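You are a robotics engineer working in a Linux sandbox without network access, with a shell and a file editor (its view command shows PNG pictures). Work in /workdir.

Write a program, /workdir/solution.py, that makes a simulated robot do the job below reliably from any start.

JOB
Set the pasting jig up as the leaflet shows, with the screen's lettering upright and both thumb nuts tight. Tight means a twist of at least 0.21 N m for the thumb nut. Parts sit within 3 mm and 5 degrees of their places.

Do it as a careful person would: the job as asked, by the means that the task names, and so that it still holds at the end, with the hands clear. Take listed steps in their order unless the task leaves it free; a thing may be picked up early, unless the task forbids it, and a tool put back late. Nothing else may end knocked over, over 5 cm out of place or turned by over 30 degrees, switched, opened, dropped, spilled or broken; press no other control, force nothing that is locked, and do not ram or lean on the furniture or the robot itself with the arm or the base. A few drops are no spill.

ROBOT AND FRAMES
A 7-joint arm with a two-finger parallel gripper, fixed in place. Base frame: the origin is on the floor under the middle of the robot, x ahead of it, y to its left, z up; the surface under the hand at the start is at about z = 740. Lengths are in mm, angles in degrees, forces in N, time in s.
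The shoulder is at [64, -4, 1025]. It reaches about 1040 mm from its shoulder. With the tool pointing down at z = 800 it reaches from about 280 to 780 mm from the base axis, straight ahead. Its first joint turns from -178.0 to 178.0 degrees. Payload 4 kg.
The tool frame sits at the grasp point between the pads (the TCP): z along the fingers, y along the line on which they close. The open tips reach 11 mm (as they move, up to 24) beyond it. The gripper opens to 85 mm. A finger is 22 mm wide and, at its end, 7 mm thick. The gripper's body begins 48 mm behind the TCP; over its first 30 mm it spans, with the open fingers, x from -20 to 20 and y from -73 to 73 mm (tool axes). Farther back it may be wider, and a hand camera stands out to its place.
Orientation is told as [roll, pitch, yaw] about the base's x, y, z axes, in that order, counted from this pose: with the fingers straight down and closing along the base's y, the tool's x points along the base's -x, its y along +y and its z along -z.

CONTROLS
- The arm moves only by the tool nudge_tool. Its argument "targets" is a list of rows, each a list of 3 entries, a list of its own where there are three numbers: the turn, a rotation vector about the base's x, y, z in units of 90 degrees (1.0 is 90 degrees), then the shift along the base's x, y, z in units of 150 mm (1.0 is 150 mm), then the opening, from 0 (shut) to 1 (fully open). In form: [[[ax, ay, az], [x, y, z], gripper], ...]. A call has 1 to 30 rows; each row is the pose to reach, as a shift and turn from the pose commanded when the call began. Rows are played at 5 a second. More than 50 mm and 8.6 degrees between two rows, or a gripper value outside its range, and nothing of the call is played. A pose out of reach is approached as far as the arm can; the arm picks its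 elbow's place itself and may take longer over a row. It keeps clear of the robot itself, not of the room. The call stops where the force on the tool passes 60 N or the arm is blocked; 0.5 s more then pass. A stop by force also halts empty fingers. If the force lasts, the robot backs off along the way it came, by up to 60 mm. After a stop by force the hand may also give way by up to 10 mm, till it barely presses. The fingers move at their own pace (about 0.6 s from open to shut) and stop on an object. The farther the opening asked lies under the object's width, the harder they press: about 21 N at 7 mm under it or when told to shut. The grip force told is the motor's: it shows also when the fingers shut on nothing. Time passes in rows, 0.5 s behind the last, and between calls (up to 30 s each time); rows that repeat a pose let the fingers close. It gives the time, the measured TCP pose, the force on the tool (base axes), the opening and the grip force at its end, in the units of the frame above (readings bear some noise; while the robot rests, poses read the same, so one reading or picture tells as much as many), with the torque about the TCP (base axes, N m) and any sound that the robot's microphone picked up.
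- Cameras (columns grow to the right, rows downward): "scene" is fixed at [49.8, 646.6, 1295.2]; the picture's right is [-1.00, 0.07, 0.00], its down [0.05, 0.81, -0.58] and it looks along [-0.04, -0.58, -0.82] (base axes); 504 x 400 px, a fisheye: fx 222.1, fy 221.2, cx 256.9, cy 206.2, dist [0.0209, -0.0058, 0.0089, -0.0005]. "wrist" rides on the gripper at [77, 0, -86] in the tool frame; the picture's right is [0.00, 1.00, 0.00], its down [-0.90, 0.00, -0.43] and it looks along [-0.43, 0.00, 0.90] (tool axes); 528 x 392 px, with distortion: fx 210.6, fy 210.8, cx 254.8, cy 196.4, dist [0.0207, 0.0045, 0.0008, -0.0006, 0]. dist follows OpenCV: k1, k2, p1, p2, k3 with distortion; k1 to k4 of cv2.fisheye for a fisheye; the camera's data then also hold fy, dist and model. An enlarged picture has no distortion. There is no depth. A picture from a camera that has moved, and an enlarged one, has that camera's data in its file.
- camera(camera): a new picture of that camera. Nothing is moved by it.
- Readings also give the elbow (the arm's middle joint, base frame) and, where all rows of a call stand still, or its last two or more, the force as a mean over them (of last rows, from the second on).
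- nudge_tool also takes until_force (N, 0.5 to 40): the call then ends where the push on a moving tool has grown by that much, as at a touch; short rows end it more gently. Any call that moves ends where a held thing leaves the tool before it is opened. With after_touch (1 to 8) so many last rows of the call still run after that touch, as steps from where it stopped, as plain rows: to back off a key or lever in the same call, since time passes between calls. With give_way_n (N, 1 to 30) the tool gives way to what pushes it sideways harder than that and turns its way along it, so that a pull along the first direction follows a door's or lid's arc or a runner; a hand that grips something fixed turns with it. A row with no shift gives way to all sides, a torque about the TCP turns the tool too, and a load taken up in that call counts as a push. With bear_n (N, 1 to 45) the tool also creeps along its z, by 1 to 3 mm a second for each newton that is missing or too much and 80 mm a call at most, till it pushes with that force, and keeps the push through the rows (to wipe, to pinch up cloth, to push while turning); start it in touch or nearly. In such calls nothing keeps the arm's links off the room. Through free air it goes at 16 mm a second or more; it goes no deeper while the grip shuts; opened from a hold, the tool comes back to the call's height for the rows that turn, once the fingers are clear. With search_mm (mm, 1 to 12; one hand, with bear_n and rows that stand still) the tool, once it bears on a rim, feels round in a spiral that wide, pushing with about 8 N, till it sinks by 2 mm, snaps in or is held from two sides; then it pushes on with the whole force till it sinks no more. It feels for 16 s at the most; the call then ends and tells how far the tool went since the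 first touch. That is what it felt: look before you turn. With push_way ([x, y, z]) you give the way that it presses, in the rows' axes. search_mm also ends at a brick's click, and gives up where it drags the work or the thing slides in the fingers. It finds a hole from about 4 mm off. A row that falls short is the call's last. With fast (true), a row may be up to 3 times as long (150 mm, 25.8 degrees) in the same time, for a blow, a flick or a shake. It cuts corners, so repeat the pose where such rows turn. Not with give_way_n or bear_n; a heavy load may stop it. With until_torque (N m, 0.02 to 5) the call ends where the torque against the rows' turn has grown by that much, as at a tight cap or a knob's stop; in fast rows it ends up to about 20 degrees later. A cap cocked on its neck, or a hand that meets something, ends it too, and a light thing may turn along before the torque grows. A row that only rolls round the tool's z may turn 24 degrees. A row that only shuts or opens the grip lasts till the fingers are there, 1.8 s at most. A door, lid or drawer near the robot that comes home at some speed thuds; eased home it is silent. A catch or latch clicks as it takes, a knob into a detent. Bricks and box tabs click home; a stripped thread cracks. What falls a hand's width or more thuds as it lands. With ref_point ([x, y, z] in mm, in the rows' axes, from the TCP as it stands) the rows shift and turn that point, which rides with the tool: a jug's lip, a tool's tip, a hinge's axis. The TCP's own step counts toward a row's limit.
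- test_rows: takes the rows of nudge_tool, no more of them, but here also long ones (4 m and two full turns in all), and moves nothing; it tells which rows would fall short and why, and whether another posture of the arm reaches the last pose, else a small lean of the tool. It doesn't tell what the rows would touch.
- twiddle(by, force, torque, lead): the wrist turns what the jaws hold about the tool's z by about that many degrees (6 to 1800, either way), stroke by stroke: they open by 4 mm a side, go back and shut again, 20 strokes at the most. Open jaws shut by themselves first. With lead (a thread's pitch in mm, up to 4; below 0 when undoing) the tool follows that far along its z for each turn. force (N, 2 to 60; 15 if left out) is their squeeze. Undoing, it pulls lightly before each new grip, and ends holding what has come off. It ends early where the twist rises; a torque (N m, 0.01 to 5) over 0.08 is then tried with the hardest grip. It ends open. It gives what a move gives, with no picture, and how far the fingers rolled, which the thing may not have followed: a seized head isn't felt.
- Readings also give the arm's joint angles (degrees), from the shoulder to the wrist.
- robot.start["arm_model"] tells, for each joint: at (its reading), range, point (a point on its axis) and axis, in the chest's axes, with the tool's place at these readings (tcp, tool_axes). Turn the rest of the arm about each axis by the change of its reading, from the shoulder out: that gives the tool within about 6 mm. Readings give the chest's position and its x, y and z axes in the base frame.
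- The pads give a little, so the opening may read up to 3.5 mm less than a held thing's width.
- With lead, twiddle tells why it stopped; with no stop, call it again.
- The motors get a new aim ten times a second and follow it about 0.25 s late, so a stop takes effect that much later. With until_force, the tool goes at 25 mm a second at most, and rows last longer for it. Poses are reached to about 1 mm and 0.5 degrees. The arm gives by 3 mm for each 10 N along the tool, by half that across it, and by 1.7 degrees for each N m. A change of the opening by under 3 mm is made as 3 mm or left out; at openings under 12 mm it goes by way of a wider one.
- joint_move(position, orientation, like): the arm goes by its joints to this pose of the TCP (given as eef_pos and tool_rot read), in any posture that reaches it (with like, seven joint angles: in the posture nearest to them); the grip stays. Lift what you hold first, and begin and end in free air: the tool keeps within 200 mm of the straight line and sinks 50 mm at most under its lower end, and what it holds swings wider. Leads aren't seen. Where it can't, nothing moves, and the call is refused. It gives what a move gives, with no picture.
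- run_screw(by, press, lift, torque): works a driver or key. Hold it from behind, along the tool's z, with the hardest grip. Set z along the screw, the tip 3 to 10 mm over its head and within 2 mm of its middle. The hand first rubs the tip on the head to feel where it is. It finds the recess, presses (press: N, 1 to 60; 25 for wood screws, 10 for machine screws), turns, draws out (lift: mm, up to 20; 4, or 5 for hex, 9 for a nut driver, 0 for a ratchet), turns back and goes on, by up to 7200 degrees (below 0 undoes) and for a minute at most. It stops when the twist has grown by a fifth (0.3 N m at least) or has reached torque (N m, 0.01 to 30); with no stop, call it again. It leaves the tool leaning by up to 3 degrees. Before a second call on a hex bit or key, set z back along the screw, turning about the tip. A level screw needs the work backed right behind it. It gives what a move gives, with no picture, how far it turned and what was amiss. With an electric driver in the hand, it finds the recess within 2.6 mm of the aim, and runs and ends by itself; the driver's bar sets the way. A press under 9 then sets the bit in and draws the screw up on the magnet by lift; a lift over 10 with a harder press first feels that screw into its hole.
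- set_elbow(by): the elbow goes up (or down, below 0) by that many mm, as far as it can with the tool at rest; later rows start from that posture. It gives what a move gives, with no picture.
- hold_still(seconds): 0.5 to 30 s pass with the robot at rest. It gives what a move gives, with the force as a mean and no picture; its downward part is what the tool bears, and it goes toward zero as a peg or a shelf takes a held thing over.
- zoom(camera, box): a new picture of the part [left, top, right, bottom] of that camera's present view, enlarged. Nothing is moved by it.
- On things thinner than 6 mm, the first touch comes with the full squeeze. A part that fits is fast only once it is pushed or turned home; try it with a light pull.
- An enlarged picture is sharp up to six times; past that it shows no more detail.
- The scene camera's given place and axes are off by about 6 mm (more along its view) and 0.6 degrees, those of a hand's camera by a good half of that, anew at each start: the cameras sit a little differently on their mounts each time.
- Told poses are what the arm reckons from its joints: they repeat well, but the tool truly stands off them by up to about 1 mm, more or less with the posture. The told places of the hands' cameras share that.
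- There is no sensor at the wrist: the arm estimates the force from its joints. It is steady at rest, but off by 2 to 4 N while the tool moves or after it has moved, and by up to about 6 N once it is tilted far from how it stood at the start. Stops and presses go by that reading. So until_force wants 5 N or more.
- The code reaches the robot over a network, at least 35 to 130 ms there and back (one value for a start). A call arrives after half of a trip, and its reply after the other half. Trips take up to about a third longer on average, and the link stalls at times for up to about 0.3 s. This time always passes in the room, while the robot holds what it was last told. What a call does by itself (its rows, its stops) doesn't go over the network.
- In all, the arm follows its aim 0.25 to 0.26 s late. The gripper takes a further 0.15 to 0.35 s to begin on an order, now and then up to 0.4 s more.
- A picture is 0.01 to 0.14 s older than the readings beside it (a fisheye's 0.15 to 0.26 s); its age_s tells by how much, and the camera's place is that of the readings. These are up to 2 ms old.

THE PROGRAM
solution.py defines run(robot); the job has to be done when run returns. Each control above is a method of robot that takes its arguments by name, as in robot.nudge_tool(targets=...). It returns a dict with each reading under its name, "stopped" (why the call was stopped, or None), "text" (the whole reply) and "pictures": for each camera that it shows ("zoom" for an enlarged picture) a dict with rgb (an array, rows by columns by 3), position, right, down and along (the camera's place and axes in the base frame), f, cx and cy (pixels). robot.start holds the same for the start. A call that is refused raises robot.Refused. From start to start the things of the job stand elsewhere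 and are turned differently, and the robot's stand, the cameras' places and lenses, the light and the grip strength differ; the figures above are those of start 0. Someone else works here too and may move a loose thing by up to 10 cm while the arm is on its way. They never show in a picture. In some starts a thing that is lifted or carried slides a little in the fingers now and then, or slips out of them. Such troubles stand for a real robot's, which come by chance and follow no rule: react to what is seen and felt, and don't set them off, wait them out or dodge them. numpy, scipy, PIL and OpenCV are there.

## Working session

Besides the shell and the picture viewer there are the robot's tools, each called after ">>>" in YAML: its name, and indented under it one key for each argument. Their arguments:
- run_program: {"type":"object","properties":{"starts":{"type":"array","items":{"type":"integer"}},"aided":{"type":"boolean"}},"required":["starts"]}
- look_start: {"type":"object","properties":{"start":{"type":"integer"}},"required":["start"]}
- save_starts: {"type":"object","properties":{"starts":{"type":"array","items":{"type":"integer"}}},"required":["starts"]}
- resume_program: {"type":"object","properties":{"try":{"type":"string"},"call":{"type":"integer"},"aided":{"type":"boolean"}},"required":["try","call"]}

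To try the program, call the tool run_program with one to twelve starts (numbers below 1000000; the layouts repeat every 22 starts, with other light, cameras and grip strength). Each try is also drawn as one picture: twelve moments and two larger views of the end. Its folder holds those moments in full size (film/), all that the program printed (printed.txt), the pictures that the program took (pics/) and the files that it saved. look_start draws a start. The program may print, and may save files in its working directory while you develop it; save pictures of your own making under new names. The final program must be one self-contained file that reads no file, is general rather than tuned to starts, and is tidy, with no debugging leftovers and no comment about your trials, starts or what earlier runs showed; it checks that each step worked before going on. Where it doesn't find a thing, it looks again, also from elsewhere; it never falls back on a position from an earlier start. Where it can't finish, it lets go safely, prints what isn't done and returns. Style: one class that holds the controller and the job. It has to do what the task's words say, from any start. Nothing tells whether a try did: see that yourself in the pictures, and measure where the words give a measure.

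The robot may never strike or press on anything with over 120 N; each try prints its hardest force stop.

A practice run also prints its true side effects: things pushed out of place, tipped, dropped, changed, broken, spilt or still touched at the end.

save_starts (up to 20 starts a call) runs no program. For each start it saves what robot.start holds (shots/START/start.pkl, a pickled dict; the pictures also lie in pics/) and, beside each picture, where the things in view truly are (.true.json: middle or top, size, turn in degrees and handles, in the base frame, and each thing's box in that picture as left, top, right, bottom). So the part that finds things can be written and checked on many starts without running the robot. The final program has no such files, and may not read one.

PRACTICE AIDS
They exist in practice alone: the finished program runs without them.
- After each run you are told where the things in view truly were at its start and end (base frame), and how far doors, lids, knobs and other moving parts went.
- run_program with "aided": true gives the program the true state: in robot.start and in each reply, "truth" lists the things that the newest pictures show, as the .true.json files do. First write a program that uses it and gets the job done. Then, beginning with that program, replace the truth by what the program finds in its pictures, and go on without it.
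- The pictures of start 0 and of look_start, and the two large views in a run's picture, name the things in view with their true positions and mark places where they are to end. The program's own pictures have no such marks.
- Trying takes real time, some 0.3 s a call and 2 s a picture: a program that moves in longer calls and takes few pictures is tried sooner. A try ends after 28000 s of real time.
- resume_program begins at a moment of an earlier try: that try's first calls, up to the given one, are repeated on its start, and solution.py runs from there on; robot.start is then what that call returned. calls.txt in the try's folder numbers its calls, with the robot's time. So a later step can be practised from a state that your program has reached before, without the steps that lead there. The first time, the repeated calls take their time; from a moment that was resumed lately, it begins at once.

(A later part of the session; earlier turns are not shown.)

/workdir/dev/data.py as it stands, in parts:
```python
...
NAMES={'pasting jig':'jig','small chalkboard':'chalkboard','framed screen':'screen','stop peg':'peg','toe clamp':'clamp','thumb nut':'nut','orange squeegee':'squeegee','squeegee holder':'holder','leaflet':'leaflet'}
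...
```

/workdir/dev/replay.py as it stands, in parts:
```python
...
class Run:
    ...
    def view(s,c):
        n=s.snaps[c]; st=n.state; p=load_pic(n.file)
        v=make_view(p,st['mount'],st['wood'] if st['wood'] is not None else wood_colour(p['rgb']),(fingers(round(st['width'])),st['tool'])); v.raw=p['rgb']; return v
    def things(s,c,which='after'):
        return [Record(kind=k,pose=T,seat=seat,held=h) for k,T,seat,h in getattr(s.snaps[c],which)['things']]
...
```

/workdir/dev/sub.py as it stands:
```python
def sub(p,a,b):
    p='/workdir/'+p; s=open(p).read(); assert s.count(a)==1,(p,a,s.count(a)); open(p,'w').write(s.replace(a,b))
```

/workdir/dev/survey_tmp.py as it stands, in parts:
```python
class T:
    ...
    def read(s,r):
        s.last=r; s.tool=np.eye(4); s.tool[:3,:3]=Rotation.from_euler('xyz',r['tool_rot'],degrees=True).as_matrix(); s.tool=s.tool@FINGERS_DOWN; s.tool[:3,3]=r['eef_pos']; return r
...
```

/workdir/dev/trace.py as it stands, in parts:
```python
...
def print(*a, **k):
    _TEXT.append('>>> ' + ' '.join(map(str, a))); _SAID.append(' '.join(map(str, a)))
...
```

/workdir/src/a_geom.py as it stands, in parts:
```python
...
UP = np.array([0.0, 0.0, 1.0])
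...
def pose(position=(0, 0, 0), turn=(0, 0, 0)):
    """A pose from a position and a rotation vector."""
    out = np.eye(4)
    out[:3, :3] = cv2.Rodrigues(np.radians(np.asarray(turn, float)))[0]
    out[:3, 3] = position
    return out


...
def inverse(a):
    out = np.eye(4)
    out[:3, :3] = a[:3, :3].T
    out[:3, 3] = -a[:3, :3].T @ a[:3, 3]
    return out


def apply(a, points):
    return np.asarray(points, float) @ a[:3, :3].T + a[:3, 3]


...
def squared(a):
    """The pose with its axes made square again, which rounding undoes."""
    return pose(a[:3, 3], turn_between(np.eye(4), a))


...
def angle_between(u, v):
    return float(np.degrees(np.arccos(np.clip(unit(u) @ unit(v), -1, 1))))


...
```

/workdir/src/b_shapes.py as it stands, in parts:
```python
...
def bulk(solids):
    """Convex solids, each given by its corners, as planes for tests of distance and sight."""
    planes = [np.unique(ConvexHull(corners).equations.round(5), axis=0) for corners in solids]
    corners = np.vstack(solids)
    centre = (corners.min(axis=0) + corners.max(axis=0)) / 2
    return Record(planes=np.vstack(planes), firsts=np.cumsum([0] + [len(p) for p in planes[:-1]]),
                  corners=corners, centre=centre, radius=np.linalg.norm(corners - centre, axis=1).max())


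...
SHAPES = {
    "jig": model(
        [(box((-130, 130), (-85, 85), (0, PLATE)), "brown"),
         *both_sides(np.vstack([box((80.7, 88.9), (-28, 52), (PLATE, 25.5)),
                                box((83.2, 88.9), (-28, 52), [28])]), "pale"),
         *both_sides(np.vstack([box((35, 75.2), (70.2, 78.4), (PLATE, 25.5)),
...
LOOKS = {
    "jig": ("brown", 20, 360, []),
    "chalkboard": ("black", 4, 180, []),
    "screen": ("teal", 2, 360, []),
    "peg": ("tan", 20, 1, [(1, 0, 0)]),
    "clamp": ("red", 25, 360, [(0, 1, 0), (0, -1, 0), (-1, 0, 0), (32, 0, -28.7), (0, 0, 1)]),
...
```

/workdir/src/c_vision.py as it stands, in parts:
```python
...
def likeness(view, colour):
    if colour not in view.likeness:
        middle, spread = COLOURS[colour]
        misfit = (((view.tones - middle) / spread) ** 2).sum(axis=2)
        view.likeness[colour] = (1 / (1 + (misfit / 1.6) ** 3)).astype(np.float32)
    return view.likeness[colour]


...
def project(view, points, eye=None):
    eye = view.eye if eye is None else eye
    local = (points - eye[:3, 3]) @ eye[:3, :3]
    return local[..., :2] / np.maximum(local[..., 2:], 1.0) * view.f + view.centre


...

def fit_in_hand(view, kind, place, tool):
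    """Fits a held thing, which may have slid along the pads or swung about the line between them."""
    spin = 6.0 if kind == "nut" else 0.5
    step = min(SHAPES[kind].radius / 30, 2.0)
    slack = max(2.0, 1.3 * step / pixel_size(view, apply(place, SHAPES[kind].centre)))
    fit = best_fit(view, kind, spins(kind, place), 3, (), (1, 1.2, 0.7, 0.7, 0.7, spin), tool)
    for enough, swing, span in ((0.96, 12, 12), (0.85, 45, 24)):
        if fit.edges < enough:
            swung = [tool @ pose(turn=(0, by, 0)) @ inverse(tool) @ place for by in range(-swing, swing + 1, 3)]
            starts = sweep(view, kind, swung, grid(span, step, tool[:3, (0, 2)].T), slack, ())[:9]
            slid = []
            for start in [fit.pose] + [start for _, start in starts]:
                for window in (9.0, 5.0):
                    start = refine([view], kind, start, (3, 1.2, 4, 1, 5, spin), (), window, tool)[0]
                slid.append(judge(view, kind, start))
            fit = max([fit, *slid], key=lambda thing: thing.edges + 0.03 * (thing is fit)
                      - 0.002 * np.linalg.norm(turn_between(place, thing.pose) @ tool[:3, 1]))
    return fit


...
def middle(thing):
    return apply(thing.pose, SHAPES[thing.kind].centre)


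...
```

```bash
cd /workdir && cut -c1-230 runs/026_start207/trace.txt | head -70; cat dev/data.py; cat dev/t8.py
```

```text
[  3    5] found jig 0.38/0.50/1.00 0.94/0.84/1.00
[  5    9] found leaflet 0.27/0.81/1.00 1.00/0.80/0.82
[ 18   30] cal [-4.25  0.92 -0.38 -0.13  0.13  0.28] [366.57 524.37 740.  ] -177.5 [207. 155. 125.] [0.91, 0.91, 0.91, 0.9, 0.91, 0.91, 0.91, 0.91, 0.94, 0.94, 0.94, 0.94, 0.88, 0.88, 0.87, 0.89, 0.87, 0.87, 0.87, 0.87, 0.92, 0.92
[ 30   47] search [('screen', [578.0, 346.0, 754.0], 0), ('chalkboard', [351.0, 310.0, 750.0], 0), ('holder', [652.0, 582.0, 749.0], 0), ('squeegee', [652.0, 582.0, 773.0], 0), ('clamp', [173.0, 377.0, 760.0], 0), ('clamp', [145.0
[ 31   47] PLAN squeegee direct cost 98 w 70 tilt 25 roll 32/36 tilt2 25
[ 34   67]   part squeegee True [ 0.24 -0.2   1.23  0.2  -0.06 -0.05] 0.88/0.79/0.67 0.88/0.79/0.67
[ 37   73]  grasped 69.9 43.7
[ 40   79]   held [-11.88   1.32  -2.63   0.45 -12.67   0.03] 0.82/0.78/0.98 0.89/0.74/0.91
[ 42   79]   jig True [ 0.14 -0.28  0.01  0.21  0.06 -0.06] 0.91/0.63/0.35
[ 45   83]   held [ 0.88 -1.35 -0.49 -0.11  0.1  -0.02] 0.86/0.92/0.93 0.94/0.88/0.97
[ 47   83]   jig True [-0.17  0.23 -0.04 -0.23  0.07 -0.03] 0.82/0.57/0.21
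[ 49   85]   held [-0.9   0.29 -1.21  0.03 -1.51 -0.11] 0.89/0.91/0.97 0.95/0.89/0.97
[ 51   85]   jig True [ 0.19 -0.19  0.12  0.    0.01  0.03] 0.80/0.52/0.21
[ 55   88]   held [-0.11  0.21  0.08 -0.06  0.09 -0.02] 0.93/0.90/0.95 0.93/0.90/0.95
[ 57   88]   jig True [-0.15 -0.19 -0.08  0.   -0.01 -0.03] 0.88/0.55/0.21
[ 60   98]   lower True from [ 1.    3.39  6.17  0.62 -0.22 -0.11] to [-0.02  1.09 -1.46  0.31 -0.    0.09]
[ 60   98]  inserted squeegee [ 0.02  0.09 -1.46]
[ 66  105]   jig True [ 0.07  0.14 -0.13  0.07 -0.04  0.02] 0.99/0.72/0.27
[ 70  110]   jig True [ 0.25  0.23 -0.03  0.03 -0.05 -0.02] 0.88/0.78/0.92
[ 73  113]   jig True [-0.38 -0.1  -0.17 -0.04  0.03 -0.02] 0.88/0.71/0.92
[ 73  113]    failed inspect 0.88/0.71/0.92 0.47/0.03/0.68
>>> the squeegee does not sit in its place
[ 73  113] RESULT 0 87 False w 70
[ 79  120] near [363. 597. 774.] [('squeegee', [363.0, 648.0, 744.0], 88)] missing []
[ 79  120] search [('squeegee', [363.0, 648.0, 744.0], 88)] missing []
[ 79  120]    failed choose 
>>> the hand cannot take the squeegee where it lies
[ 85  145] near [363. 648. 744.] [('squeegee', [363.0, 647.0, 744.0], 88)] missing []
[ 85  145] search [('squeegee', [363.0, 647.0, 744.0], 88)] missing []
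[ 85  145]    failed choose 
>>> the hand cannot take the squeegee where it lies
[ 91  158] near [363. 647. 744.] [('squeegee', [363.0, 647.0, 745.0], 88)] missing []
[ 91  158] search [('squeegee', [363.0, 647.0, 745.0], 88)] missing []
[ 91  158]    failed choose 
>>> the hand cannot take the squeegee where it lies
[ 97  171] near [363. 647. 745.] [('squeegee', [363.0, 647.0, 744.0], 88)] missing []
[ 97  171] search [('squeegee', [363.0, 647.0, 744.0], 88)] missing []
[ 97  171]    failed choose 
>>> the hand cannot take the squeegee where it lies
[103  184] near [363. 647. 744.] [('squeegee', [363.0, 647.0, 744.0], 88)] missing []
[103  184] search [('squeegee', [363.0, 647.0, 744.0], 88)] missing []
[103  184]    failed choose 
>>> the hand cannot take the squeegee where it lies
[109  196] near [363. 647. 744.] [('squeegee', [363.0, 647.0, 745.0], 88)] missing []
[109  196] search [('squeegee', [363.0, 647.0, 745.0], 88)] missing []
[109  196]    failed choose 
>>> the hand cannot take the squeegee where it lies
[115  209] near [363. 647. 745.] [('squeegee', [363.0, 647.0, 744.0], 88)] missing []
[115  209] search [('squeegee', [363.0, 647.0, 744.0], 88)] missing []
[115  209]    failed choose 
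>>> the hand cannot take the squeegee where it lies
[121  222] near [363. 647. 744.] [('squeegee', [363.0, 647.0, 744.0], 88)] missing []
[121  222] search [('squeegee', [363.0, 647.0, 744.0], 88)] missing []
[121  222]    failed choose 
>>> the hand cannot take the squeegee where it lies
[127  235] near [363. 647. 744.] [('squeegee', [363.0, 647.0, 745.0], 88)] missing []
[127  235] search [('squeegee', [363.0, 647.0, 745.0], 88)] missing []
[127  235]    failed choose 
>>> the hand cannot take the squeegee where it lies
[133  248] near [363. 647. 745.] [('squeegee', [363.0, 647.0, 745.0], 88)] missing []
[133  248] search [('squeegee', [363.0, 647.0, 745.0], 88)] missing []
[133  248]    failed choose 
>>> the hand cannot take the squeegee where it lies
[139  260] near [363. 647. 745.] [('squeegee', [363.0, 647.0, 744.0], 88)] missing []
[139  260] search [('squeegee', [363.0, 647.0, 744.0], 88)] missing []
[139  260]    failed choose 
>>> the hand cannot take the squeegee where it lies
[145  273] near [363. 647. 744.] [('squeegee', [363.0, 647.0, 744.0], 88)] missing []
[145  273] search [('squeegee', [363.0, 647.0, 744.0], 88)] missing []
[145  273]    failed choose 
import json,glob,os,sys,cv2,numpy as np,pickle,time
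np.set_printoptions(precision=2,suppress=True,linewidth=160)
for _f in sorted(glob.glob('/workdir/src/[a-d]_*.py')): exec(compile(open(_f).read(),_f,'exec'))
NAMES={'pasting jig':'jig','small chalkboard':'chalkboard','framed screen':'screen','stop peg':'peg','toe clamp':'clamp','thumb nut':'nut','orange squeegee':'squeegee','squeegee holder':'holder','leaflet':'leaflet'}
_c=np.array([-0.4314,0,0.9021]); _c/=np.linalg.norm(_c)
CAMF=frame([0,1,0],np.cross(_c,[0,1,0]),_c,CAMERA)
def load_pic(f):
    j=json.load(open(f[:-4]+'.json')); j['rgb']=cv2.imread(f)[...,::-1].copy(); return j
def load_view(f,mount=np.eye(4),opening=85,wood=None):
    p=load_pic(f); e=frame(p['right'],p['down'],p['along'],p['position'])
    u,_,vt=np.linalg.svd(e[:3,:3]); e[:3,:3]=u@vt
    v=make_view(p,mount,wood_colour(p["rgb"][::4,::4]) if wood is None else wood,(fingers(opening),e@inverse(CAMF))); v.name=f; v.raw=p['rgb']; return v
def truth_pose(t):
    k=NAMES[t['name']]; T=flat(*t['centre'],t['yaw'])@pose(-SHAPES[k].centre)
    if k=='nut': T=T@flat(yaw=18)
    T[2,3]=BENCH+(5 if k=='squeegee' else 0)
    return k,T
def load_truth(d):
    out=[]
    for t in json.load(open(d+'/truth.json'))['truth']:
        if t['name'] in NAMES:
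            k,T=truth_pose(t)
            if not any(k==a and np.linalg.norm(T[:3,3]-b[:3,3])<5 for a,b in out): out.append((k,T))
    if not any(k=='holder' for k,_ in out):
        T=[T for k,T in out if k=='squeegee'][0]; out.append(('holder',shifted(T,[0,0,-5])))
    return out
DIRS=sorted(glob.glob('/workdir/runs/01[678]_start1*'))
def pics(d): return sorted(glob.glob(d+'/pics/*zoom.png'))
def overlay(v,things,scale=1,hand=False,im=None):
    im=np.ascontiguousarray(v.raw[...,::-1]) if im is None else im
    if im.mean()<60: im=cv2.convertScaleAbs(im,alpha=2.5)
    im=cv2.resize(im,None,fx=scale,fy=scale,interpolation=cv2.INTER_CUBIC)
    for i,(k,T) in enumerate(things):
        P=apply(T,shown_edges(v,SHAPES[k],T,[Record(kind=a,pose=b) for j,(a,b) in enumerate(things) if j!=i and a!='holder'])[0][:,:3]); ok=slice(None)
        for u in project(v,P[ok]): cv2.circle(im,tuple((((u+.5)*scale-.5)*16).round().astype(int).tolist()),10,(0,255,0),-1,cv2.LINE_AA,4)
    if hand:
        s,T=v.hand; g=np.stack(np.meshgrid(np.arange(0,528,2),np.arange(0,393,2)),-1).reshape(-1,2)
        m=hidden(on_level(v,g,BENCH),v.eye[:3,3],s,T,-.6).reshape(197,264).astype(np.uint8)
        for c in cv2.findContours(m,cv2.RETR_LIST,cv2.CHAIN_APPROX_NONE)[0]: cv2.polylines(im,[c*2*scale],True,(255,255,0),1)
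    return im
def sheet(ims,cols,out='/workdir/view/t.png'):
    ims=list(ims)
    while len(ims)%cols: ims.append(ims[0]*0)
    cv2.imwrite(out,np.vstack([np.hstack(ims[i:i+cols]) for i in range(0,len(ims),cols)]))

def on_level(view, pixels, z):
    rays = np.insert((np.asarray(pixels, float) - view.centre) / view.f, 2, 1.0, axis=-1) @ view.eye[:3, :3].T
    return view.eye[:3, 3] + rays * (z - view.eye[2, 3]) / np.minimum(rays[..., 2:], -0.05)
def err(A,B):
    D=inverse(B)@A; return np.r_[(A-B)[:3,3],turn_between(B,A)]
exec(open('/workdir/dev/data.py').read())
SEATS=[("chalkboard",flat(0,12,20)),("peg",flat(*HOLE,6)),("peg",flat(-HOLE[0],HOLE[1],6)),("screen",flat(0,12,24)),("clamp",flat(*STUD,20,180)),("clamp",flat(-STUD[0],12,20)),("nut",flat(*STUD,62)),("nut",flat(-STUD[0],12,62)),("squeegee",flat(0,SLOT_Y,6))]
for d in DIRS[int(sys.argv[1])::2]:
    th=[Record(kind=k,pose=T,done=False) for k,T in load_truth(d)]; J=[t.pose for t in th if t.kind=='jig'][0]; msg=''; t0=time.time(); tr=0
    spots=[middle(t)[:2] for t in th if t.kind not in('jig','leaflet','holder')]
    for kind,seat in SEATS:
        ps=[next(grasps(t,alike(kind,J@seat),[o for o in th if o is not t]),None) for t in th if t.kind==kind and not t.done]
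        ps=[p for p in ps if p]
        if ps:
            p=min(ps,key=lambda p:p.cost); t=p.thing; A=p.take; B=p.put
            t1=time.time(); load=apply(inverse(p.tool),surface(kind))
            R=route(shifted(A,UP*20),shifted(B,UP*30),p.width,[o for o in th if o is not t],load); tr=max(tr,time.time()-t1)
            z=[apply(r,load)[:,2].min()-BENCH for r in R]; step=max(np.linalg.norm((a-b)[:3,3]) for a,b in zip(R,R[1:]))
            msg+=' %s:%d(w%d t%d r%d/%d z%d-%d-%d n%d)'%(kind[:3],p.cost,p.width,angle_between(A[:3,2],-UP),posture(A)[2],posture(B)[2],min(z),np.median(z),max(z),len(z)); assert step<49
        else:
            t=[t for t in th if t.kind==kind and not t.done][0]
            p=next(stagings(t,spots,[o for o in th if o is not t]),None)
            msg+=' %s:NONE[%s]'%(kind[:3],p and '%d t%d'%(p.cost,angle_between(p.take[:3,2],-UP)))
        t.done=True; t.pose=J@seat
    print(int(d[-3:])%22,round(time.time()-t0),'%.1f'%tr,msg,flush=True)
```

```bash
cd /workdir && export OMP_NUM_THREADS=1 && python3 - <<'E'
exec(open('dev/replay.py').read())
for name in ('026_start204','026_start207'):
    r=Run(name)
    for c,n in list(r.snaps.items())[:32]:
        if c<30: continue
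        t=[t for t in (n.truth or []) if 'orange' in t['name']]
        h=[t for t in r.things(c) if t.kind=='squeegee']
        if t and h: print(name,c,n.who,'true',t[0]['centre'],t[0]['yaw'],t[0]['tilt'],'believed',middle(h[0]).round(1),'lean %.1f'%angle_between(h[0].pose[:3,2],UP), 'held',h[0].held)
E
python3 dev/replay.py 026_start204 42 46 51 026_start207 40 45 55
```

```text
026_start204 33 grasp true [649.0, 685.0, 773.0] 0.0 0 believed [649.8 685.5 773.3] lean 0.0 held False
026_start204 42 locate_held true [406.0, 532.0, 806.0] 0.0 1 believed [406.6 532.5 807.1] lean 0.8 held True
026_start204 43 line_up true [406.0, 532.0, 806.0] 0.0 1 believed [406.6 532.5 807.1] lean 0.8 held True
026_start204 44 line_up true [406.0, 532.0, 806.0] 0.0 1 believed [406.6 532.5 807.1] lean 0.8 held True
026_start204 46 locate_held true [406.0, 532.0, 791.0] 0.0 0 believed [407.6 549.3 786.1] lean 27.2 held True
026_start204 47 line_up true [406.0, 532.0, 791.0] 0.0 0 believed [407.6 549.3 786.1] lean 27.2 held True
026_start204 48 line_up true [406.0, 532.0, 791.0] 0.0 0 believed [407.6 549.3 786.1] lean 27.2 held True
026_start204 51 locate_held true [404.0, 520.0, 805.0] 0.0 27 believed [406.5 532.3 795. ] lean 2.0 held True
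026_start204 52 line_up true [404.0, 520.0, 805.0] 0.0 27 believed [406.5 532.3 795. ] lean 2.0 held True
026_start204 53 line_up true [404.0, 520.0, 805.0] 0.0 27 believed [406.5 532.3 795. ] lean 2.0 held True
026_start204 55 locate_held true [403.0, 521.0, 802.0] 0.0 25 believed [405.9 533.  791.4] lean 0.3 held True
026_start204 56 line_up true [403.0, 521.0, 802.0] 0.0 25 believed [405.9 533.  791.4] lean 0.3 held True
026_start204 57 line_up true [403.0, 521.0, 802.0] 0.0 25 believed [405.9 533.  791.4] lean 0.3 held True
026_start204 65 inspect true [407.0, 485.0, 744.0] 1.0 87 believed [405.8 533.2 774.3] lean 0.1 held False
026_start204 66 inspect true [407.0, 485.0, 744.0] 1.0 87 believed [405.8 533.2 774.3] lean 0.1 held False
026_start204 70 inspect true [407.0, 485.0, 744.0] 1.0 87 believed [406.1 533.4 773.8] lean 0.1 held False
026_start204 71 inspect true [407.0, 485.0, 744.0] 1.0 87 believed [406.1 533.4 773.8] lean 0.1 held False
026_start204 81 grasp true [407.0, 485.0, 744.0] 1.0 87 believed [406.1 533.4 773.8] lean 0.1 held False
026_start207 30 search true [653.0, 579.0, 773.0] -19.0 0 believed [652.4 581.5 772.6] lean 0.0 held False
026_start207 34 grasp true [653.0, 579.0, 773.0] -19.0 0 believed [652.7 581.2 773.8] lean 0.2 held False
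026_start207 40 locate_held true [364.0, 596.0, 804.0] 3.0 1 believed [365.4 591.3 801.8] lean 13.0 held True
026_start207 41 line_up true [364.0, 596.0, 804.0] 3.0 1 believed [365.4 591.3 801.8] lean 13.0 held True
026_start207 42 line_up true [364.0, 596.0, 804.0] 3.0 1 believed [365.4 591.3 801.8] lean 13.0 held True
026_start207 45 locate_held true [362.0, 602.0, 796.0] 2.0 12 believed [362.5 597.6 793.4] lean 0.5 held True
026_start207 46 line_up true [362.0, 602.0, 795.0] 2.0 12 believed [362.5 597.6 793.4] lean 0.5 held True
026_start207 47 line_up true [362.0, 602.0, 795.0] 2.0 12 believed [362.5 597.6 793.4] lean 0.5 held True
026_start207 49 locate_held true [363.0, 602.0, 794.0] 3.0 12 believed [363.9 597.  792.4] lean 1.4 held True
026_start207 50 line_up true [363.0, 602.0, 794.0] 3.0 12 believed [363.9 597.  792.4] lean 1.4 held True
026_start207 51 line_up true [363.0, 602.0, 794.0] 3.0 12 believed [363.9 597.  792.4] lean 1.4 held True
026_start207 55 locate_held true [364.0, 602.0, 795.0] 2.0 14 believed [364.  597.2 792.6] lean 0.2 held True
026_start207 56 line_up true [363.0, 602.0, 795.0] 2.0 14 believed [364.  597.2 792.6] lean 0.2 held True
026_start207 57 line_up true [363.0, 602.0, 795.0] 2.0 14 believed [364.  597.2 792.6] lean 0.2 held True
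026_start207 65 inspect true [363.0, 645.0, 744.0] -11.0 87 believed [363.6 597.1 774. ] lean 0.1 held False
026_start207 66 inspect true [363.0, 645.0, 744.0] -11.0 87 believed [363.6 597.1 774. ] lean 0.1 held False
026_start207 69 inspect true [363.0, 645.0, 744.0] -11.0 87 believed [363.8 597.4 774. ] lean 0.1 held False
026_start207 70 inspect true [363.0, 645.0, 744.0] -11.0 87 believed [363.8 597.4 774. ] lean 0.1 held False
026_start207 72 inspect true [363.0, 645.0, 744.0] -11.0 87 believed [363.5 597.3 773.7] lean 0.1 held False
```

View /workdir/view/t.png

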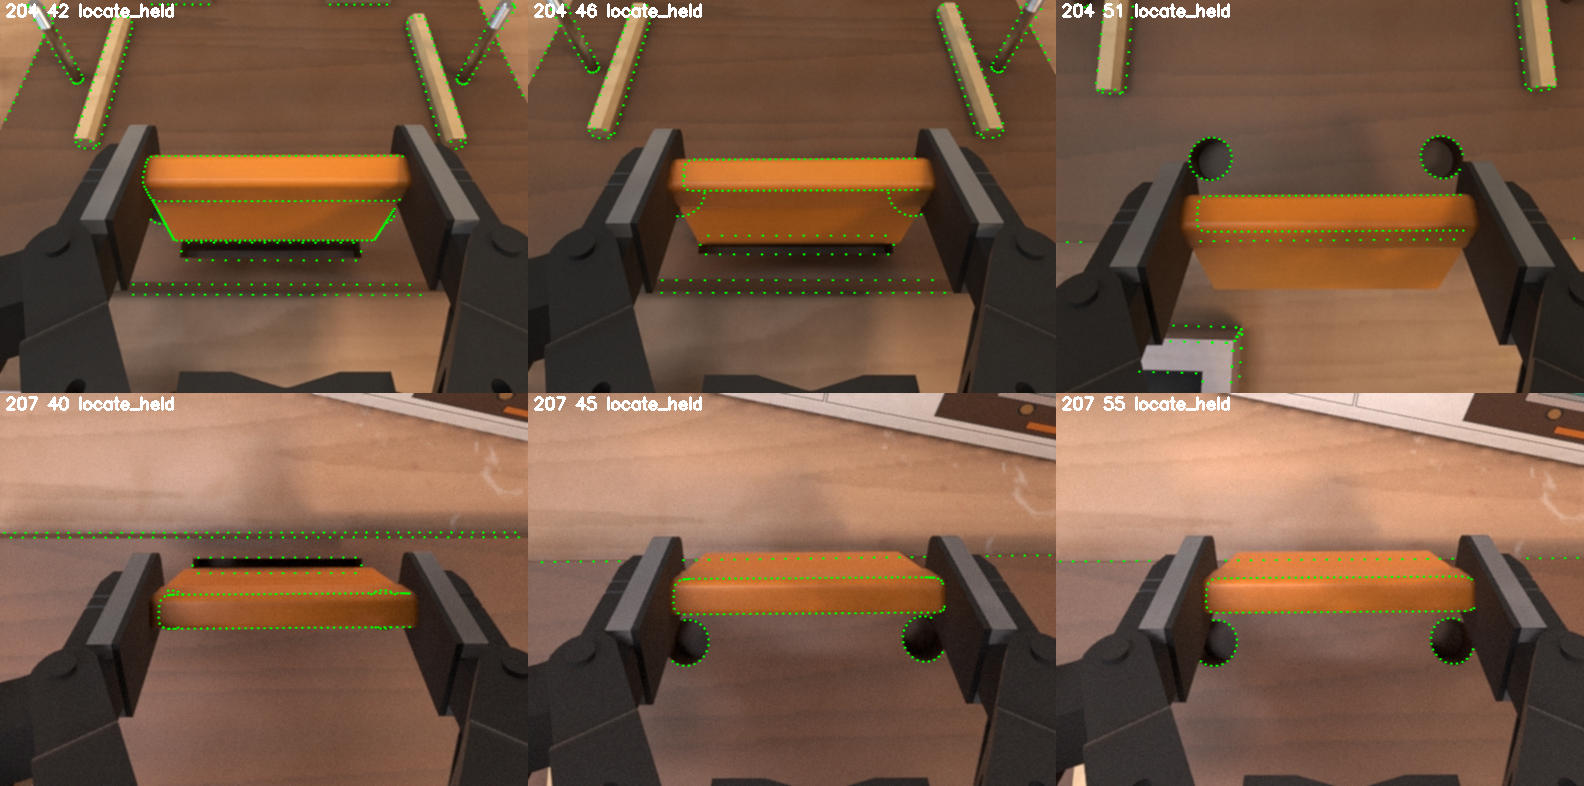

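```bash
cd /workdir && for f in held t16 t17 t20 t7; do echo "--- $f"; head -c 1500 dev/$f.py; done; cat dev/sub.py
```

```text
--- held
exec(open('/workdir/dev/replay.py').read())
INV={v:k for k,v in NAMES.items()}
def cases(names):
    for d in sorted(sum([glob.glob('/workdir/runs/'+a+'*') for a in names],[])):
        if not os.path.exists(d+'/log.pkl'): continue
        r=Run(d); last=None; grip=None
        for c,n in r.snaps.items():
            if n.who=='fetch': grip=None; k=0
            if n.who=='locate_held' and n.truth:
                b=[t for t in r.things(c,'state') if t.held][0]
                if grip is None: grip=inverse(n.state['tool'])@b.pose
                k+=1
                tr=[t for t in n.truth if t['name']==INV[b.kind]]
                if tr and k<=2: yield Record(r=r,c=c,name=d[14:]+' %d'%c,kind=b.kind,tool=n.state['tool'],prior=squared(n.state['tool']@grip),truth=min(tr,key=lambda t:np.linalg.norm(t['centre']-middle(b))),k=k)
def terr(cs,P): return np.r_[cs.tool[:3,:3].T@(apply(P,SHAPES[cs.kind].centre)-cs.truth['centre']),angle_between(P[:3,2],UP)-cs.truth['tilt']]
--- t16
exec(open('/workdir/dev/data.py').read())
for d in DIRS:
    th=[Record(kind=k,pose=T) for k,T in load_truth(d)]; J=[t.pose for t in th if t.kind=='jig'][0]
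    oth=[t for t in th if t.kind in('nut','holder','squeegee','leaflet')]
    msg=''
    for sg in (1,-1):
        stud=np.array([sg*STUD[0],12,0]); P=J
        if range_of(apply(J,stud))>NUT_RANGE:
            path=plan_pull(J,J,stud,oth); P=path[-1]
            msg+=' PULL n%d %s %s'%(len(path),err(P,J)[[0,1,5]],[(t.kind,round(room_for('jig',J,[t])),round(min(room_for('jig',p,[t]) for p in path))) for t in oth])
        N=P@flat(*stud[:2],62); lf=[t for t in th if t.kind=='leaflet']
        o=heading(N[:3,3]-SHOULDER)+180
        msg+=' leaflet room %d'%min(clearance(backed(tool_pose(apply(N,UP*25),(0,0,0),o+r),30),44,lf) for r in range(-180,180,15))
    print(int(d[-3:])%22,msg)
--- t17
exec(open('/workdir/dev/held.py').read())
rng=np.random.default_rng(int(sys.argv[2]) if len(sys.argv)>2 else 0)
bad=0;n=0;ims=[]
for cs in cases(sys.argv[1].split(',')):
    if cs.k>1: continue
    v=cs.r.view(cs.c); t0=time.time()
    ref=fit_in_hand(v,cs.kind,cs.prior,cs.tool); t1=time.time()-t0
    def d(P,Q): return np.r_[cs.tool[:3,:3].T@(apply(P,SHAPES[cs.kind].centre)-apply(Q,SHAPES[cs.kind].centre)),cs.tool[:3,:3].T@turn_between(Q,P)].round(1)
    out=[]
    for k in range(3):
        s=(.4,1,1.7)[k]
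        pert=np.array([rng.uniform(-5,5),rng.uniform(-.7,.7),rng.uniform(-9,0),0,rng.uniform(-12,12),0])*[s,1,s,1,s,1]
        P=cs.tool@pose(pert[:3],pert[3:])@inverse(cs.tool)@ref.pose
        t0=time.time(); f=fit_in_hand(v,cs.kind,P,cs.tool); e=d(f.pose,ref.pose); n+=1
        m=misplaced(cs.kind,f.pose,ref.pose)
        if m>1.3: bad+=1; out.append('\n    BAD %s -> %s e %.2f m %.1f'%(pert[[0,2,4]].round(1),e,f.edges,m))
        else: out.append('%.1f(%.0fs)'%(m,time.time()-t0))
    print(cs.name,cs.kind,'%.2f'%ref.edges,d(ref.pose,cs.prior),*out,flush=True)
print(bad,n)
--- t20
exec(open('/workdir/dev/replay.py').read())
r=Run('021_start19'); vs=[r.view(c) for c in (345,347,339,343)]
oth=[t for t in r.things(345,'state')]; print([t.kind for t in oth])
_v=verdict
def verdict(*a):
    f=_v(*a); print('   ',round(f.edges,2),round(f.colour,2),round(f.share,2),middle(f),angle_between(f.pose[:3,2],UP),heading(f.pose[:3,0])); return f
for sel in ((0,1),(0,3)):
    v=[vs[i] for i in sel]
    print(blobs(v,'squeegee',[np.array([529,146,BENCH+z]) for z in range(5,75,8)],170,oth))
    identify_leaning(v,'squeegee',np.array([529,146,BENCH]),170,oth,[oth[0].pose@flat(0,SLOT_Y,6)])
sheet([overlay(v,[]) for v in vs[:2]],2)
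--- t7
exec(open('/workdir/dev/data.py').read())
cal=pickle.load(open('dev/cal.pkl','rb')); part=int(sys.argv[1])
for d in DIRS[part::2]:
    tr=load_truth(d); M,wood=cal[d]; f=pics(d); J=[T for k,T in tr if k=='jig'][0]; t0=time.time()
    vs=[load_view(g,M,wood=wood) for g in f[5:11]]
    known=[Record(kind='jig',pose=J)]
    F=J if J[:3,1]@(J[:3,3]-SHOULDER)>0 else J@flat(yaw=180)
    known.append(best_fit(load_view(f[11],M,wood=wood),'leaflet',[F@flat(0,250,0,y) for y in range(-28,29,7)],220,known))
    msg=''
    for kind,n in (('screen',1),('chalkboard',1),('squeegee in its holder',1),('clamp',2),('nut',2),('peg',2)):
        ts=identify(vs,kind,J[:3,3],480,known)
        for i,t in enumerate(ts):
            e=min([np.linalg.norm(middle(t)-apply(T,SHAPES[k].centre)) for k,T in tr if k==kind.split()[0]]+[99])
            if i>=n or e>4.5 or t.edges<.85 or t.colour<.5: msg+=' | %s%s e%.1f (%.2f %.2f %.2f)'%('EXTRA ' if i>=n else '',kind,e,t.edges,t.colour,t.share)
        if len(ts)<n: msg+=' | MISSING '+kind
        known+=ts[:n]
        if kind=='squeegee' and ts: known.append(Record(kind='holder',pose=shifted(ts[0].pose,-5*UP)))
    print(d[-3:],round(time.time()-t0),msg,flush=True)
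def sub(p,a,b):
    p='/workdir/'+p; s=open(p).read(); assert s.count(a)==1,(p,a,s.count(a)); open(p,'w').write(s.replace(a,b))
```

```bash
cd /workdir && export OMP_NUM_THREADS=1 && cat > dev/t23.py <<'E'
exec(open('/workdir/dev/replay.py').read())
INV={v:k for k,v in NAMES.items()}
def cases(pats,kinds):
    for d in sorted(sum([glob.glob('/workdir/runs/'+a+'*') for a in pats],[])):
        if not os.path.exists(d+'/log.pkl'): continue
        r=Run(d); grip=None; k=0
        for c,n in r.snaps.items():
            if n.who=='grasp': grip=None; k=0
            if n.who=='locate_held' and n.truth:
                b=[t for t in r.things(c,'state') if t.held][0]
                if grip is None: grip=inverse(n.state['tool'])@b.pose
                k+=1
                tr=[t for t in n.truth if t['name']==INV[b.kind]]
                if tr and b.kind in kinds: yield Record(r=r,c=c,name=d[14:]+' %d'%c,kind=b.kind,tool=n.state['tool'],width=n.state['width'],prior=squared(n.state['tool']@grip),truth=min(tr,key=lambda t:np.linalg.norm(t['centre']-middle(b))),k=k)
def terr(cs,P):
    tilt=angle_between(P[:3,2],UP)
    return np.r_[cs.tool[:3,:3].T@(apply(P,SHAPES[cs.kind].centre)-cs.truth['centre']),min(tilt,180-tilt)-min(cs.truth['tilt'],180-cs.truth['tilt'])]
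if __name__=='__main__' and sys.argv[0].endswith('t23.py'):
    E=[]
    for cs in cases(sys.argv[1].split(','),sys.argv[2].split(',')):
        if cs.kind=='squeegee' and cs.width<50 and cs.k>1: continue
        if cs.k>int(os.environ.get('K',2)) and cs.width<50: continue
        f=fit_in_hand(cs.r.view(cs.c),cs.kind,cs.prior,cs.tool); e=terr(cs,f.pose); E.append(e)
        if np.abs(e).max()>2.2 or cs.width>50: print(cs.name,cs.kind,'w%.0f'%cs.width,'%.2f'%f.edges,'prior',terr(cs,cs.prior).round(1),'fit',e.round(1),flush=True)
    print(len(E),np.sqrt(np.mean(np.square(E),0)))
E
python3 - <<'E'
exec(open('dev/sub.py').read())
sub('src/b_shapes.py','''    return Record(planes=np.vstack(planes), firsts=np.cumsum([0] + [len(p) for p in planes[:-1]]),
                  corners=corners,''','''    return Record(planes=np.vstack(planes), firsts=np.cumsum([0] + [len(p) for p in planes[:-1]]), solids=solids,
                  corners=corners,''')
sub('src/c_vision.py','''def fit_in_hand(view, kind, place, tool):''','''def explained(view, kind, place):
    """The share of the kind's colour in a picture that a thing in this pose accounts for."""
    like = likeness(view, LOOKS[kind][0])
    mask = np.zeros_like(like)
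    for corners in SHAPES[kind].solids:
        cv2.fillConvexPoly(mask, cv2.convexHull(np.int32(project(view, apply(place, corners)))), 1.0)
    return (like * mask).sum() / like.sum()


def fit_in_hand(view, kind, place, tool):''')
sub('src/c_vision.py','''key=lambda thing: thing.edges + 0.03 * (thing is fit)
''','''key=lambda thing: thing.edges + 0.5 * explained(view, kind, thing.pose)
                      + 0.03 * (thing is fit)
''')
E
(timeout 550 python3 dev/t23.py 023,025,026_start204,026_start207 squeegee > /tmp/a.txt 2>&1 &  timeout 550 python3 dev/t23.py 025 clamp,peg,nut,screen,chalkboard > /tmp/b.txt 2>&1; wait); cat /tmp/a.txt /tmp/b.txt
```

```text
023_start204 381 squeegee w70 0.93 prior [-0.3 -0.8  1.7  0.1] fit [1.  0.3 1.1 0.2]
023_start204 387 squeegee w70 0.94 prior [-0.2 -0.7  1.6 -0.6] fit [ 1.1  0.5  0.9 -0.5]
023_start204 395 squeegee w70 0.91 prior [-0.5 -0.5  1.5  0.2] fit [0.3 0.3 0.8 0.5]
023_start204 400 squeegee w70 0.96 prior [ 0.1 -1.3  1.2 -0.3] fit [ 1.3 -0.5  0.7 -0.2]
023_start204 404 squeegee w70 0.98 prior [ 0.  -1.3  1.1  0.2] fit [ 1.4 -0.1  0.3  0.2]
023_start204 409 squeegee w70 0.95 prior [-0.5 -0.5  1.4 -0.4] fit [ 0.7  0.6  0.5 -0.4]
025_start202 371 squeegee w9 0.91 prior [-0.9 -0.3 -0.  -0.6] fit [-3.  -0.7  2.7  2. ]
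025_start202 413 squeegee w9 0.94 prior [ -1.8  -0.2   6.2 -12.9] fit [-1.9  0.8 11.9 -8.5]
025_start204 412 squeegee w70 0.87 prior [ 0.2 -0.5  1.4 -0.8] fit [ 1.2  0.7  0.5 -0.5]
025_start204 417 squeegee w70 0.81 prior [ 0.2 -0.6  0.8 -0.4] fit [1.3 0.8 0.1 0.2]
025_start204 421 squeegee w70 0.84 prior [-0.4 -0.3  1.3 -0.2] fit [0.8 0.7 0.5 0.3]
025_start204 429 squeegee w70 0.87 prior [-0.5 -0.6  1.1 -0. ] fit [0.4 0.7 0.2 0.3]
025_start204 433 squeegee w70 0.82 prior [-0.3 -0.8  0.8 -0.1] fit [0.5 0.4 0.2 0.5]
025_start204 440 squeegee w70 0.85 prior [-0.3 -0.9  1.  -0.1] fit [0.9 0.3 0.2 0.2]
025_start204 444 squeegee w70 0.88 prior [-0.4 -0.8  1.5 -0.7] fit [-0.5  0.4  1.  -0.9]
025_start204 451 squeegee w70 0.80 prior [-1.  -0.2  1.4 -0.6] fit [ 0.4  0.8  0.6 -0.3]
025_start204 455 squeegee w70 0.83 prior [-0.5 -1.3  1.6 -0.6] fit [ 0.6 -0.   0.6  0.1]
025_start204 462 squeegee w70 0.82 prior [-1.3 -0.5  1.6 -0.8] fit [-0.6  0.8  0.8 -0.2]
025_start204 488 squeegee w70 0.93 prior [-1.1 -0.9 -0.  -1.8] fit [ 0.5  0.2  0.6 -0. ]
025_start204 493 squeegee w70 0.93 prior [-1.4 -1.2  0.7  2.1] fit [ 0.5  0.2  1.2 -0.1]
025_start204 499 squeegee w70 0.96 prior [-1.5 -0.4  0.5  1.8] fit [ 0.4  0.6  0.7 -0.3]
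025_start204 506 squeegee w70 0.92 prior [-1.5 -1.2  0.   2.6] fit [0.2 0.2 0.6 0.5]
025_start204 510 squeegee w70 0.94 prior [-2.1 -0.9  0.1  1.6] fit [-0.   0.4  0.5 -0.5]
025_start204 517 squeegee w70 0.88 prior [-0.9 -0.4  0.5  1.7] fit [ 0.9  0.8  1.1 -0.4]
025_start204 521 squeegee w70 0.93 prior [-1.3 -1.   0.7  1.7] fit [ 0.8  0.1  1.  -0.5]
025_start204 528 squeegee w70 0.89 prior [-0.9 -1.3  0.4  1.9] fit [ 1.  -0.   1.1 -0.3]
025_start204 532 squeegee w70 0.92 prior [-1.8 -0.5  0.4  1.8] fit [ 0.3  0.9  0.6 -0.4]
025_start204 540 squeegee w70 0.96 prior [-1.7 -0.5  0.6 -2.5] fit [0.2 0.8 1.2 0.4]
025_start204 569 squeegee w70 0.90 prior [-1.  -0.4  0.9 -0.7] fit [-0.8  0.5  0.1  0.2]
025_start207 347 squeegee w70 0.85 prior [ 1.5 -0.   1.2 -0.6] fit [ 2.1  0.1 -0.3 -0.5]
025_start207 352 squeegee w70 0.85 prior [ 0.7 -0.1  1.3  0. ] fit [ 0.2 -0.   2.1 -0.8]
025_start207 359 squeegee w70 0.85 prior [ 1.5 -0.7  0.7  0.8] fit [ 1.9 -0.4 -0.5  0.6]
025_start207 363 squeegee w70 0.89 prior [1.5 0.1 1.  0.2] fit [ 0.8  0.   1.9 -0.7]
025_start207 370 squeegee w70 0.83 prior [ 1.5 -0.4  1.2 -0.2] fit [ 1.8 -0.5  0.2 -0.1]
025_start207 374 squeegee w70 0.88 prior [ 1.2 -0.3  1.5  0.8] fit [ 0.8 -0.3  1.7  0.5]
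025_start207 380 squeegee w70 0.84 prior [1.4 0.  0.9 0.2] fit [ 1.8 -0.5 -0.4  0.2]
025_start207 386 squeegee w70 0.85 prior [ 0.9 -0.4  0.9  0.4] fit [ 1.4 -0.4 -0.3  0.2]
025_start207 391 squeegee w70 0.89 prior [ 0.7 -0.4  1.2  0. ] fit [ 2.  -0.6 -0.4  0. ]
025_start207 398 squeegee w70 0.89 prior [ 1.8 -0.5  1.5  0. ] fit [ 1.1 -0.3  2.5 -0.9]
025_start207 402 squeegee w70 0.83 prior [ 1.  -0.1  1.3 -0. ] fit [ 1.2 -0.3 -0.   0.1]
025_start207 409 squeegee w70 0.85 prior [ 1.  -0.4  1.6  0.3] fit [ 1.  -0.8  0.6  0.2]
025_start207 454 squeegee w70 0.94 prior [ 0.1  0.4  0.2 -7.7] fit [-1.3  0.5 -0.3  0.2]
025_start207 459 squeegee w70 0.92 prior [-0.3  0.4  0.4  7.4] fit [-1.3  0.5  0.1 -0.4]
025_start212 383 squeegee w9 0.86 prior [-0.7 -0.6 -2.1 -1.7] fit [-2.6  0.2  2.6  3.3]
025_start212 428 squeegee w9 0.97 prior [-2.  -0.2 -0.4  0.3] fit [-2.2  0.3  0.4  1.2]
025_start213 350 squeegee w9 0.91 prior [ 0.4 -0.2 -2.8 -2.5] fit [-1.1 -0.4 -1.8 -2.6]
026_start204 42 squeegee w70 0.85 prior [-0.  -0.4 -0.3 -0.9] fit [ 1.2  0.6 -0.  -0.2]
026_start204 46 squeegee w70 0.85 prior [ 0.7 -0.1 -0.   0.9] fit [1.9 0.4 0.4 0.4]
026_start204 51 squeegee w70 0.83 prior [ 0.6 -0.   0.3 -0.5] fit [ 2.   0.7  0.4 -0.1]
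026_start204 55 squeegee w70 0.84 prior [ 0.1  0.2  0.1 -0.7] fit [ 1.2  1.1  0.3 -0.2]
026_start207 40 squeegee w70 0.84 prior [ 1.4 -0.3 -0.6 -0.7] fit [ 2.4 -0.5 -0.2 -0.6]
026_start207 45 squeegee w70 0.82 prior [ 0.7  0.2 -0.7  0.8] fit [ 1.5 -0.3  0.   0.4]
026_start207 49 squeegee w70 0.86 prior [ 1.1  0.3 -1.2  0.7] fit [ 2.  -0.1 -0.8  0.2]
026_start207 55 squeegee w70 0.83 prior [ 0.9 -0.8 -0.5  0.1] fit [ 1.6 -0.9  0.1 -0.2]
68 [1.26 0.62 1.72 1.3 ]
025_start202 148 clamp w22 1.00 prior [-1.8 -0.8  0.5 -0.8] fit [-2.2 -1.   1.  -0.5]
025_start202 152 clamp w22 1.00 prior [-2.4 -1.   0.4  0.2] fit [-2.8 -0.9  0.6  0.2]
025_start202 176 clamp w22 0.99 prior [-0.5 -0.8  0.2  0.3] fit [-2.8 -1.5  1.2  0.3]
025_start202 181 clamp w22 0.98 prior [-0.3 -0.9  0.1 -0.8] fit [-2.7 -1.3  1.2 -0.7]
025_start202 231 nut w28 0.94 prior [ 0.3 -1.5  0.4  0.5] fit [-0.2 -2.3  0.3  0.6]
025_start202 306 nut w28 0.96 prior [ 0.3 -1.1  2.5 -1.6] fit [-0.3 -2.3 -0.5 -6.3]
025_start204 212 clamp w22 0.98 prior [-1.4 -0.7  0.8 -0.5] fit [-2.4  0.3  1.6 -0.6]
025_start204 216 clamp w22 1.00 prior [-1.1 -0.2  0.7  0. ] fit [-2.5  0.7  1.3  0.2]
025_start204 322 nut w28 0.63 prior [-1.3 -0.7 -8.8 -0.9] fit [ 2.8  0.4 -1.3  7.4]
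025_start205 187 clamp w52 0.98 prior [-1.3  0.8  1.7 -0.7] fit [-1.1  1.1  1.8  0.1]
025_start205 191 clamp w52 0.97 prior [-0.6  0.3  1.2 -0. ] fit [-0.7  0.8  1.3 -0.6]
025_start205 198 clamp w52 0.97 prior [-0.3  0.6  1.8 -0.1] fit [-0.4  1.1  1.9 -0.7]
025_start205 202 clamp w52 0.97 prior [-0.6 -0.   0.9  0.5] fit [-0.4  0.5  1.2  0.3]
025_start209 42 chalkboard w10 0.94 prior [ 2.8  0.  -0.4  0.3] fit [ 2.5  0.2 -0.3  0.3]
025_start209 96 peg w16 0.86 prior [ 0.3  1.1 -2.   0.1] fit [ 0.2  2.3 -0.6  0.2]
025_start209 194 clamp w52 1.00 prior [-0.1  0.8  0.8  0.3] fit [-1.4  1.7  1.3  0.5]
025_start209 198 clamp w52 1.00 prior [-0.   0.9  0.9 -0.4] fit [-1.2  2.3  1.2 -0.4]
025_start212 40 chalkboard w10 0.98 prior [-2.  -0.1 -0.7  0.1] fit [-2.5  0.1 -0.2  0.2]
025_start212 67 peg w16 0.95 prior [-0.6 -1.3  0.3 -0.6] fit [-0.7 -2.2  0.5  0.2]
025_start212 99 peg w16 0.97 prior [-1.6 -1.1 -0.1 -0.6] fit [-0.7 -2.3 -0.2  0.1]
025_start212 104 peg w16 0.94 prior [-1.2 -1.4 -0.1  0.8] fit [-0.6 -2.7 -0.1  0.2]
025_start212 138 screen w7 0.98 prior [-2.6  0.3 -0.   0.2] fit [-2.4 -0.1 -0.4  0.5]
025_start212 160 clamp w22 0.98 prior [-2.2 -0.6 -3.6 -3.9] fit [-3.7 -0.1  0.7 -0.3]
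025_start212 165 clamp w22 0.98 prior [-2.6 -0.4 -4.2  3.6] fit [-3.7 -0.1  0.9  0.2]
025_start212 213 clamp w22 0.98 prior [-1.7 -0.2 -5.4 -7.7] fit [-3.3  0.2  1.6 -0.5]
025_start212 218 clamp w22 0.99 prior [-1.1 -0.9 -4.8  5.7] fit [-2.6 -0.3  2.1 -0.6]
025_start212 245 nut w28 0.92 prior [-0.2 -1.2 -0.3  0.5] fit [-0.5 -2.3 -0.3  0.3]
025_start212 315 nut w28 0.94 prior [-2.4 -0.   0.7  0.3] fit [-2.3  0.1  0.6  0.3]
025_start212 319 nut w28 0.96 prior [-2.8 -0.1  0.5  0.6] fit [-2.6 -0.5  0.   0.2]
025_start213 160 clamp w52 0.97 prior [-1.9 -0.1  1.7  0.1] fit [-0.5 -0.4  1.2  0.4]
025_start213 164 clamp w52 0.91 prior [-1.9 -0.4 -3.3 -1.6] fit [-0.4 -1.2  1.2 -0.8]
025_start213 170 clamp w52 0.97 prior [-1.5  0.  -3.5  1.3] fit [ 0.2 -0.5  1.2  0.3]
180 [1.25 1.08 0.72 0.83]
```

```bash
cd /workdir && export OMP_NUM_THREADS=1 && awk -F'[][ ]+' '{ if ($2>=360) print }' runs/025_start202/trace.txt | cut -c1-200 | head -70; python3 dev/replay.py 025_start202 371 413 413r 025_start212 383
```

```text
[360  838]   jig True [ 0.11  0.14 -0.2   0.09  0.13 -0.05] 0.96/0.49/0.63
[360  838]  SEATED left thumb nut [-0.07 -0.3  -0.43] 0.5 1.00/0.44
[361  838] PLAN squeegee direct cost 45 w 9 tilt 25 roll 134/-41 tilt2 25
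[364  845]   part squeegee True [ 0.25  0.04  0.47 -0.2  -0.2  -0.13] 0.97/0.68/0.86 0.97/0.68/0.86
[367  850]  grasped 9.2 30.8
[371  860]   held [-2.85 -0.66  2.7   0.54 -0.56 -0.01] 0.86/0.49/0.89 0.96/0.53/0.88
[373  860]   jig True [-0.71 -0.24  0.07  0.   -0.21 -0.03] 0.90/0.29/0.31
[376  865]   held [ 0.24 -0.51 -0.28  0.15  0.15  0.3 ] 0.93/0.42/0.85 0.97/0.42/0.84
[378  865]   jig True [ 0.12  0.15  0.45 -0.01 -0.01  0.02] 0.86/0.35/0.23
[379  868]    ~ stopped in row 8: TOUCH F [-0.8, 1.5, -0.8] w 8.8
[379  868]   lower False from [ 0.3   0.04 17.05 -0.07 -0.42 -0.1 ] to [ 0.18  0.85 11.99  0.3  -0.13 -0.17]
[380  882]    ~ the tool went since the first touch: [-0.1, -2.2, -8.3] | stopped in row 3: it sank and bears again, or is held from two sides; the commanded pose is now the measured one F [-0.7, 1.6,
[384  887]   held [20.18  1.05 -8.59 -1.12 25.95 -0.73] 0.75/0.49/0.85 0.90/0.41/1.00
[386  887]   jig True [-0.07  0.1  -0.37  0.04  0.01  0.02] 0.92/0.31/0.28
[386  887]    failed insert 0.92/0.31/0.28
>>> the squeegee has to be taken anew
[389  896]   held [1.87 1.99 3.04 0.11 3.07 0.02] 0.52/0.80/0.84 0.79/0.53/1.00
[392  904]    ~ stopped in row 14: TOUCH F [-2.0, -0.5, 0.2] w 8.8
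[396  909]  put down
[403  920] near [672. 483. 769.] [('holder', [677.0, 481.0, 748.0], 0), ('squeegee', [677.0, 481.0, 771.0], 0)] missing []
[403  920] search [('holder', [677.0, 481.0, 748.0], 0), ('squeegee', [677.0, 481.0, 771.0], 0)] missing []
[404  920] PLAN squeegee direct cost 53 w 9 tilt 20 roll -44/-59 tilt2 20
[407  925]   part squeegee True [-2.25 -0.67  2.03  0.01  0.05 -0.45] 0.75/0.98/1.00 0.88/0.98/1.00
[410  930]  grasped 8.8 30.6
[413  935]   held [ -7.48   0.01 -10.32  -0.43 -15.82  -0.11] 0.50/0.77/0.88 0.89/0.69/0.79
[415  935]   jig True [ 0.39 -0.85 -0.64 -0.34 -0.04  0.04] 0.91/0.63/0.37
[418  942]   held [ 0.28  0.23 -0.46 -0.17 -0.17  0.06] 0.91/0.64/0.79 0.91/0.64/0.79
[420  942]   jig True [-0.19  0.24  1.1   0.11  0.05 -0.11] 0.95/0.47/0.20
[421  945]    ~ stopped in row 8: TOUCH F [-0.5, -1.4, 0.6] w 8.8
[421  945]   lower False from [ 0.03 -0.36 16.92 -0.11  0.25  0.06] to [-0.19 -0.09 10.85 -0.12  0.05 -0.14]
[422  947]  inserted squeegee [-0.76  0.    0.32]
[428  953]   jig True [ 0.21 -0.26 -0.24  0.17  0.04  0.08] 0.92/0.50/0.31
[432  959]   jig True [ 0.16  0.59 -0.54  0.04  0.   -0.06] 0.99/0.70/0.33
[432  959]  SEATED squeegee [-0.1  -1.64 -0.15] 2.8 0.75/0.53
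[435  961]   jig True [ 0.08 -0.25  0.25 -0.02 -0.02  0.06] 0.93/0.64/0.46
[435  961]  SEATED right thumb nut [ 0.19 -0.29  0.27] 0.3 0.99/0.90
[438  964]   jig True [ 0.05  0.28  0.08  0.12  0.32 -0.04] 0.96/0.59/0.39
[438  964]  SEATED left thumb nut [-0.2  -0.32 -1.1 ] 1.2 0.99/0.83
[441  966]   jig True [-0.47  0.08  0.42 -0.25 -0.41 -0.  ] 0.96/0.75/0.35
[441  966]  SEATED right stop peg [0.42 0.3  0.28] 0.6 1.00/0.54
[444  968]   jig True [ 0.35 -0.38 -0.91  0.07  0.19  0.04] 0.93/0.65/0.27
[444  968]  SEATED left stop peg [ 0.04 -0.2   0.37] 0.5 1.00/0.47
[447  970]   jig True [-0.08  0.45  0.19  0.03 -0.07 -0.06] 0.98/0.67/0.33
[447  970]  SEATED squeegee [-0.19 -2.14 -0.15] 2.9 0.90/0.65
```

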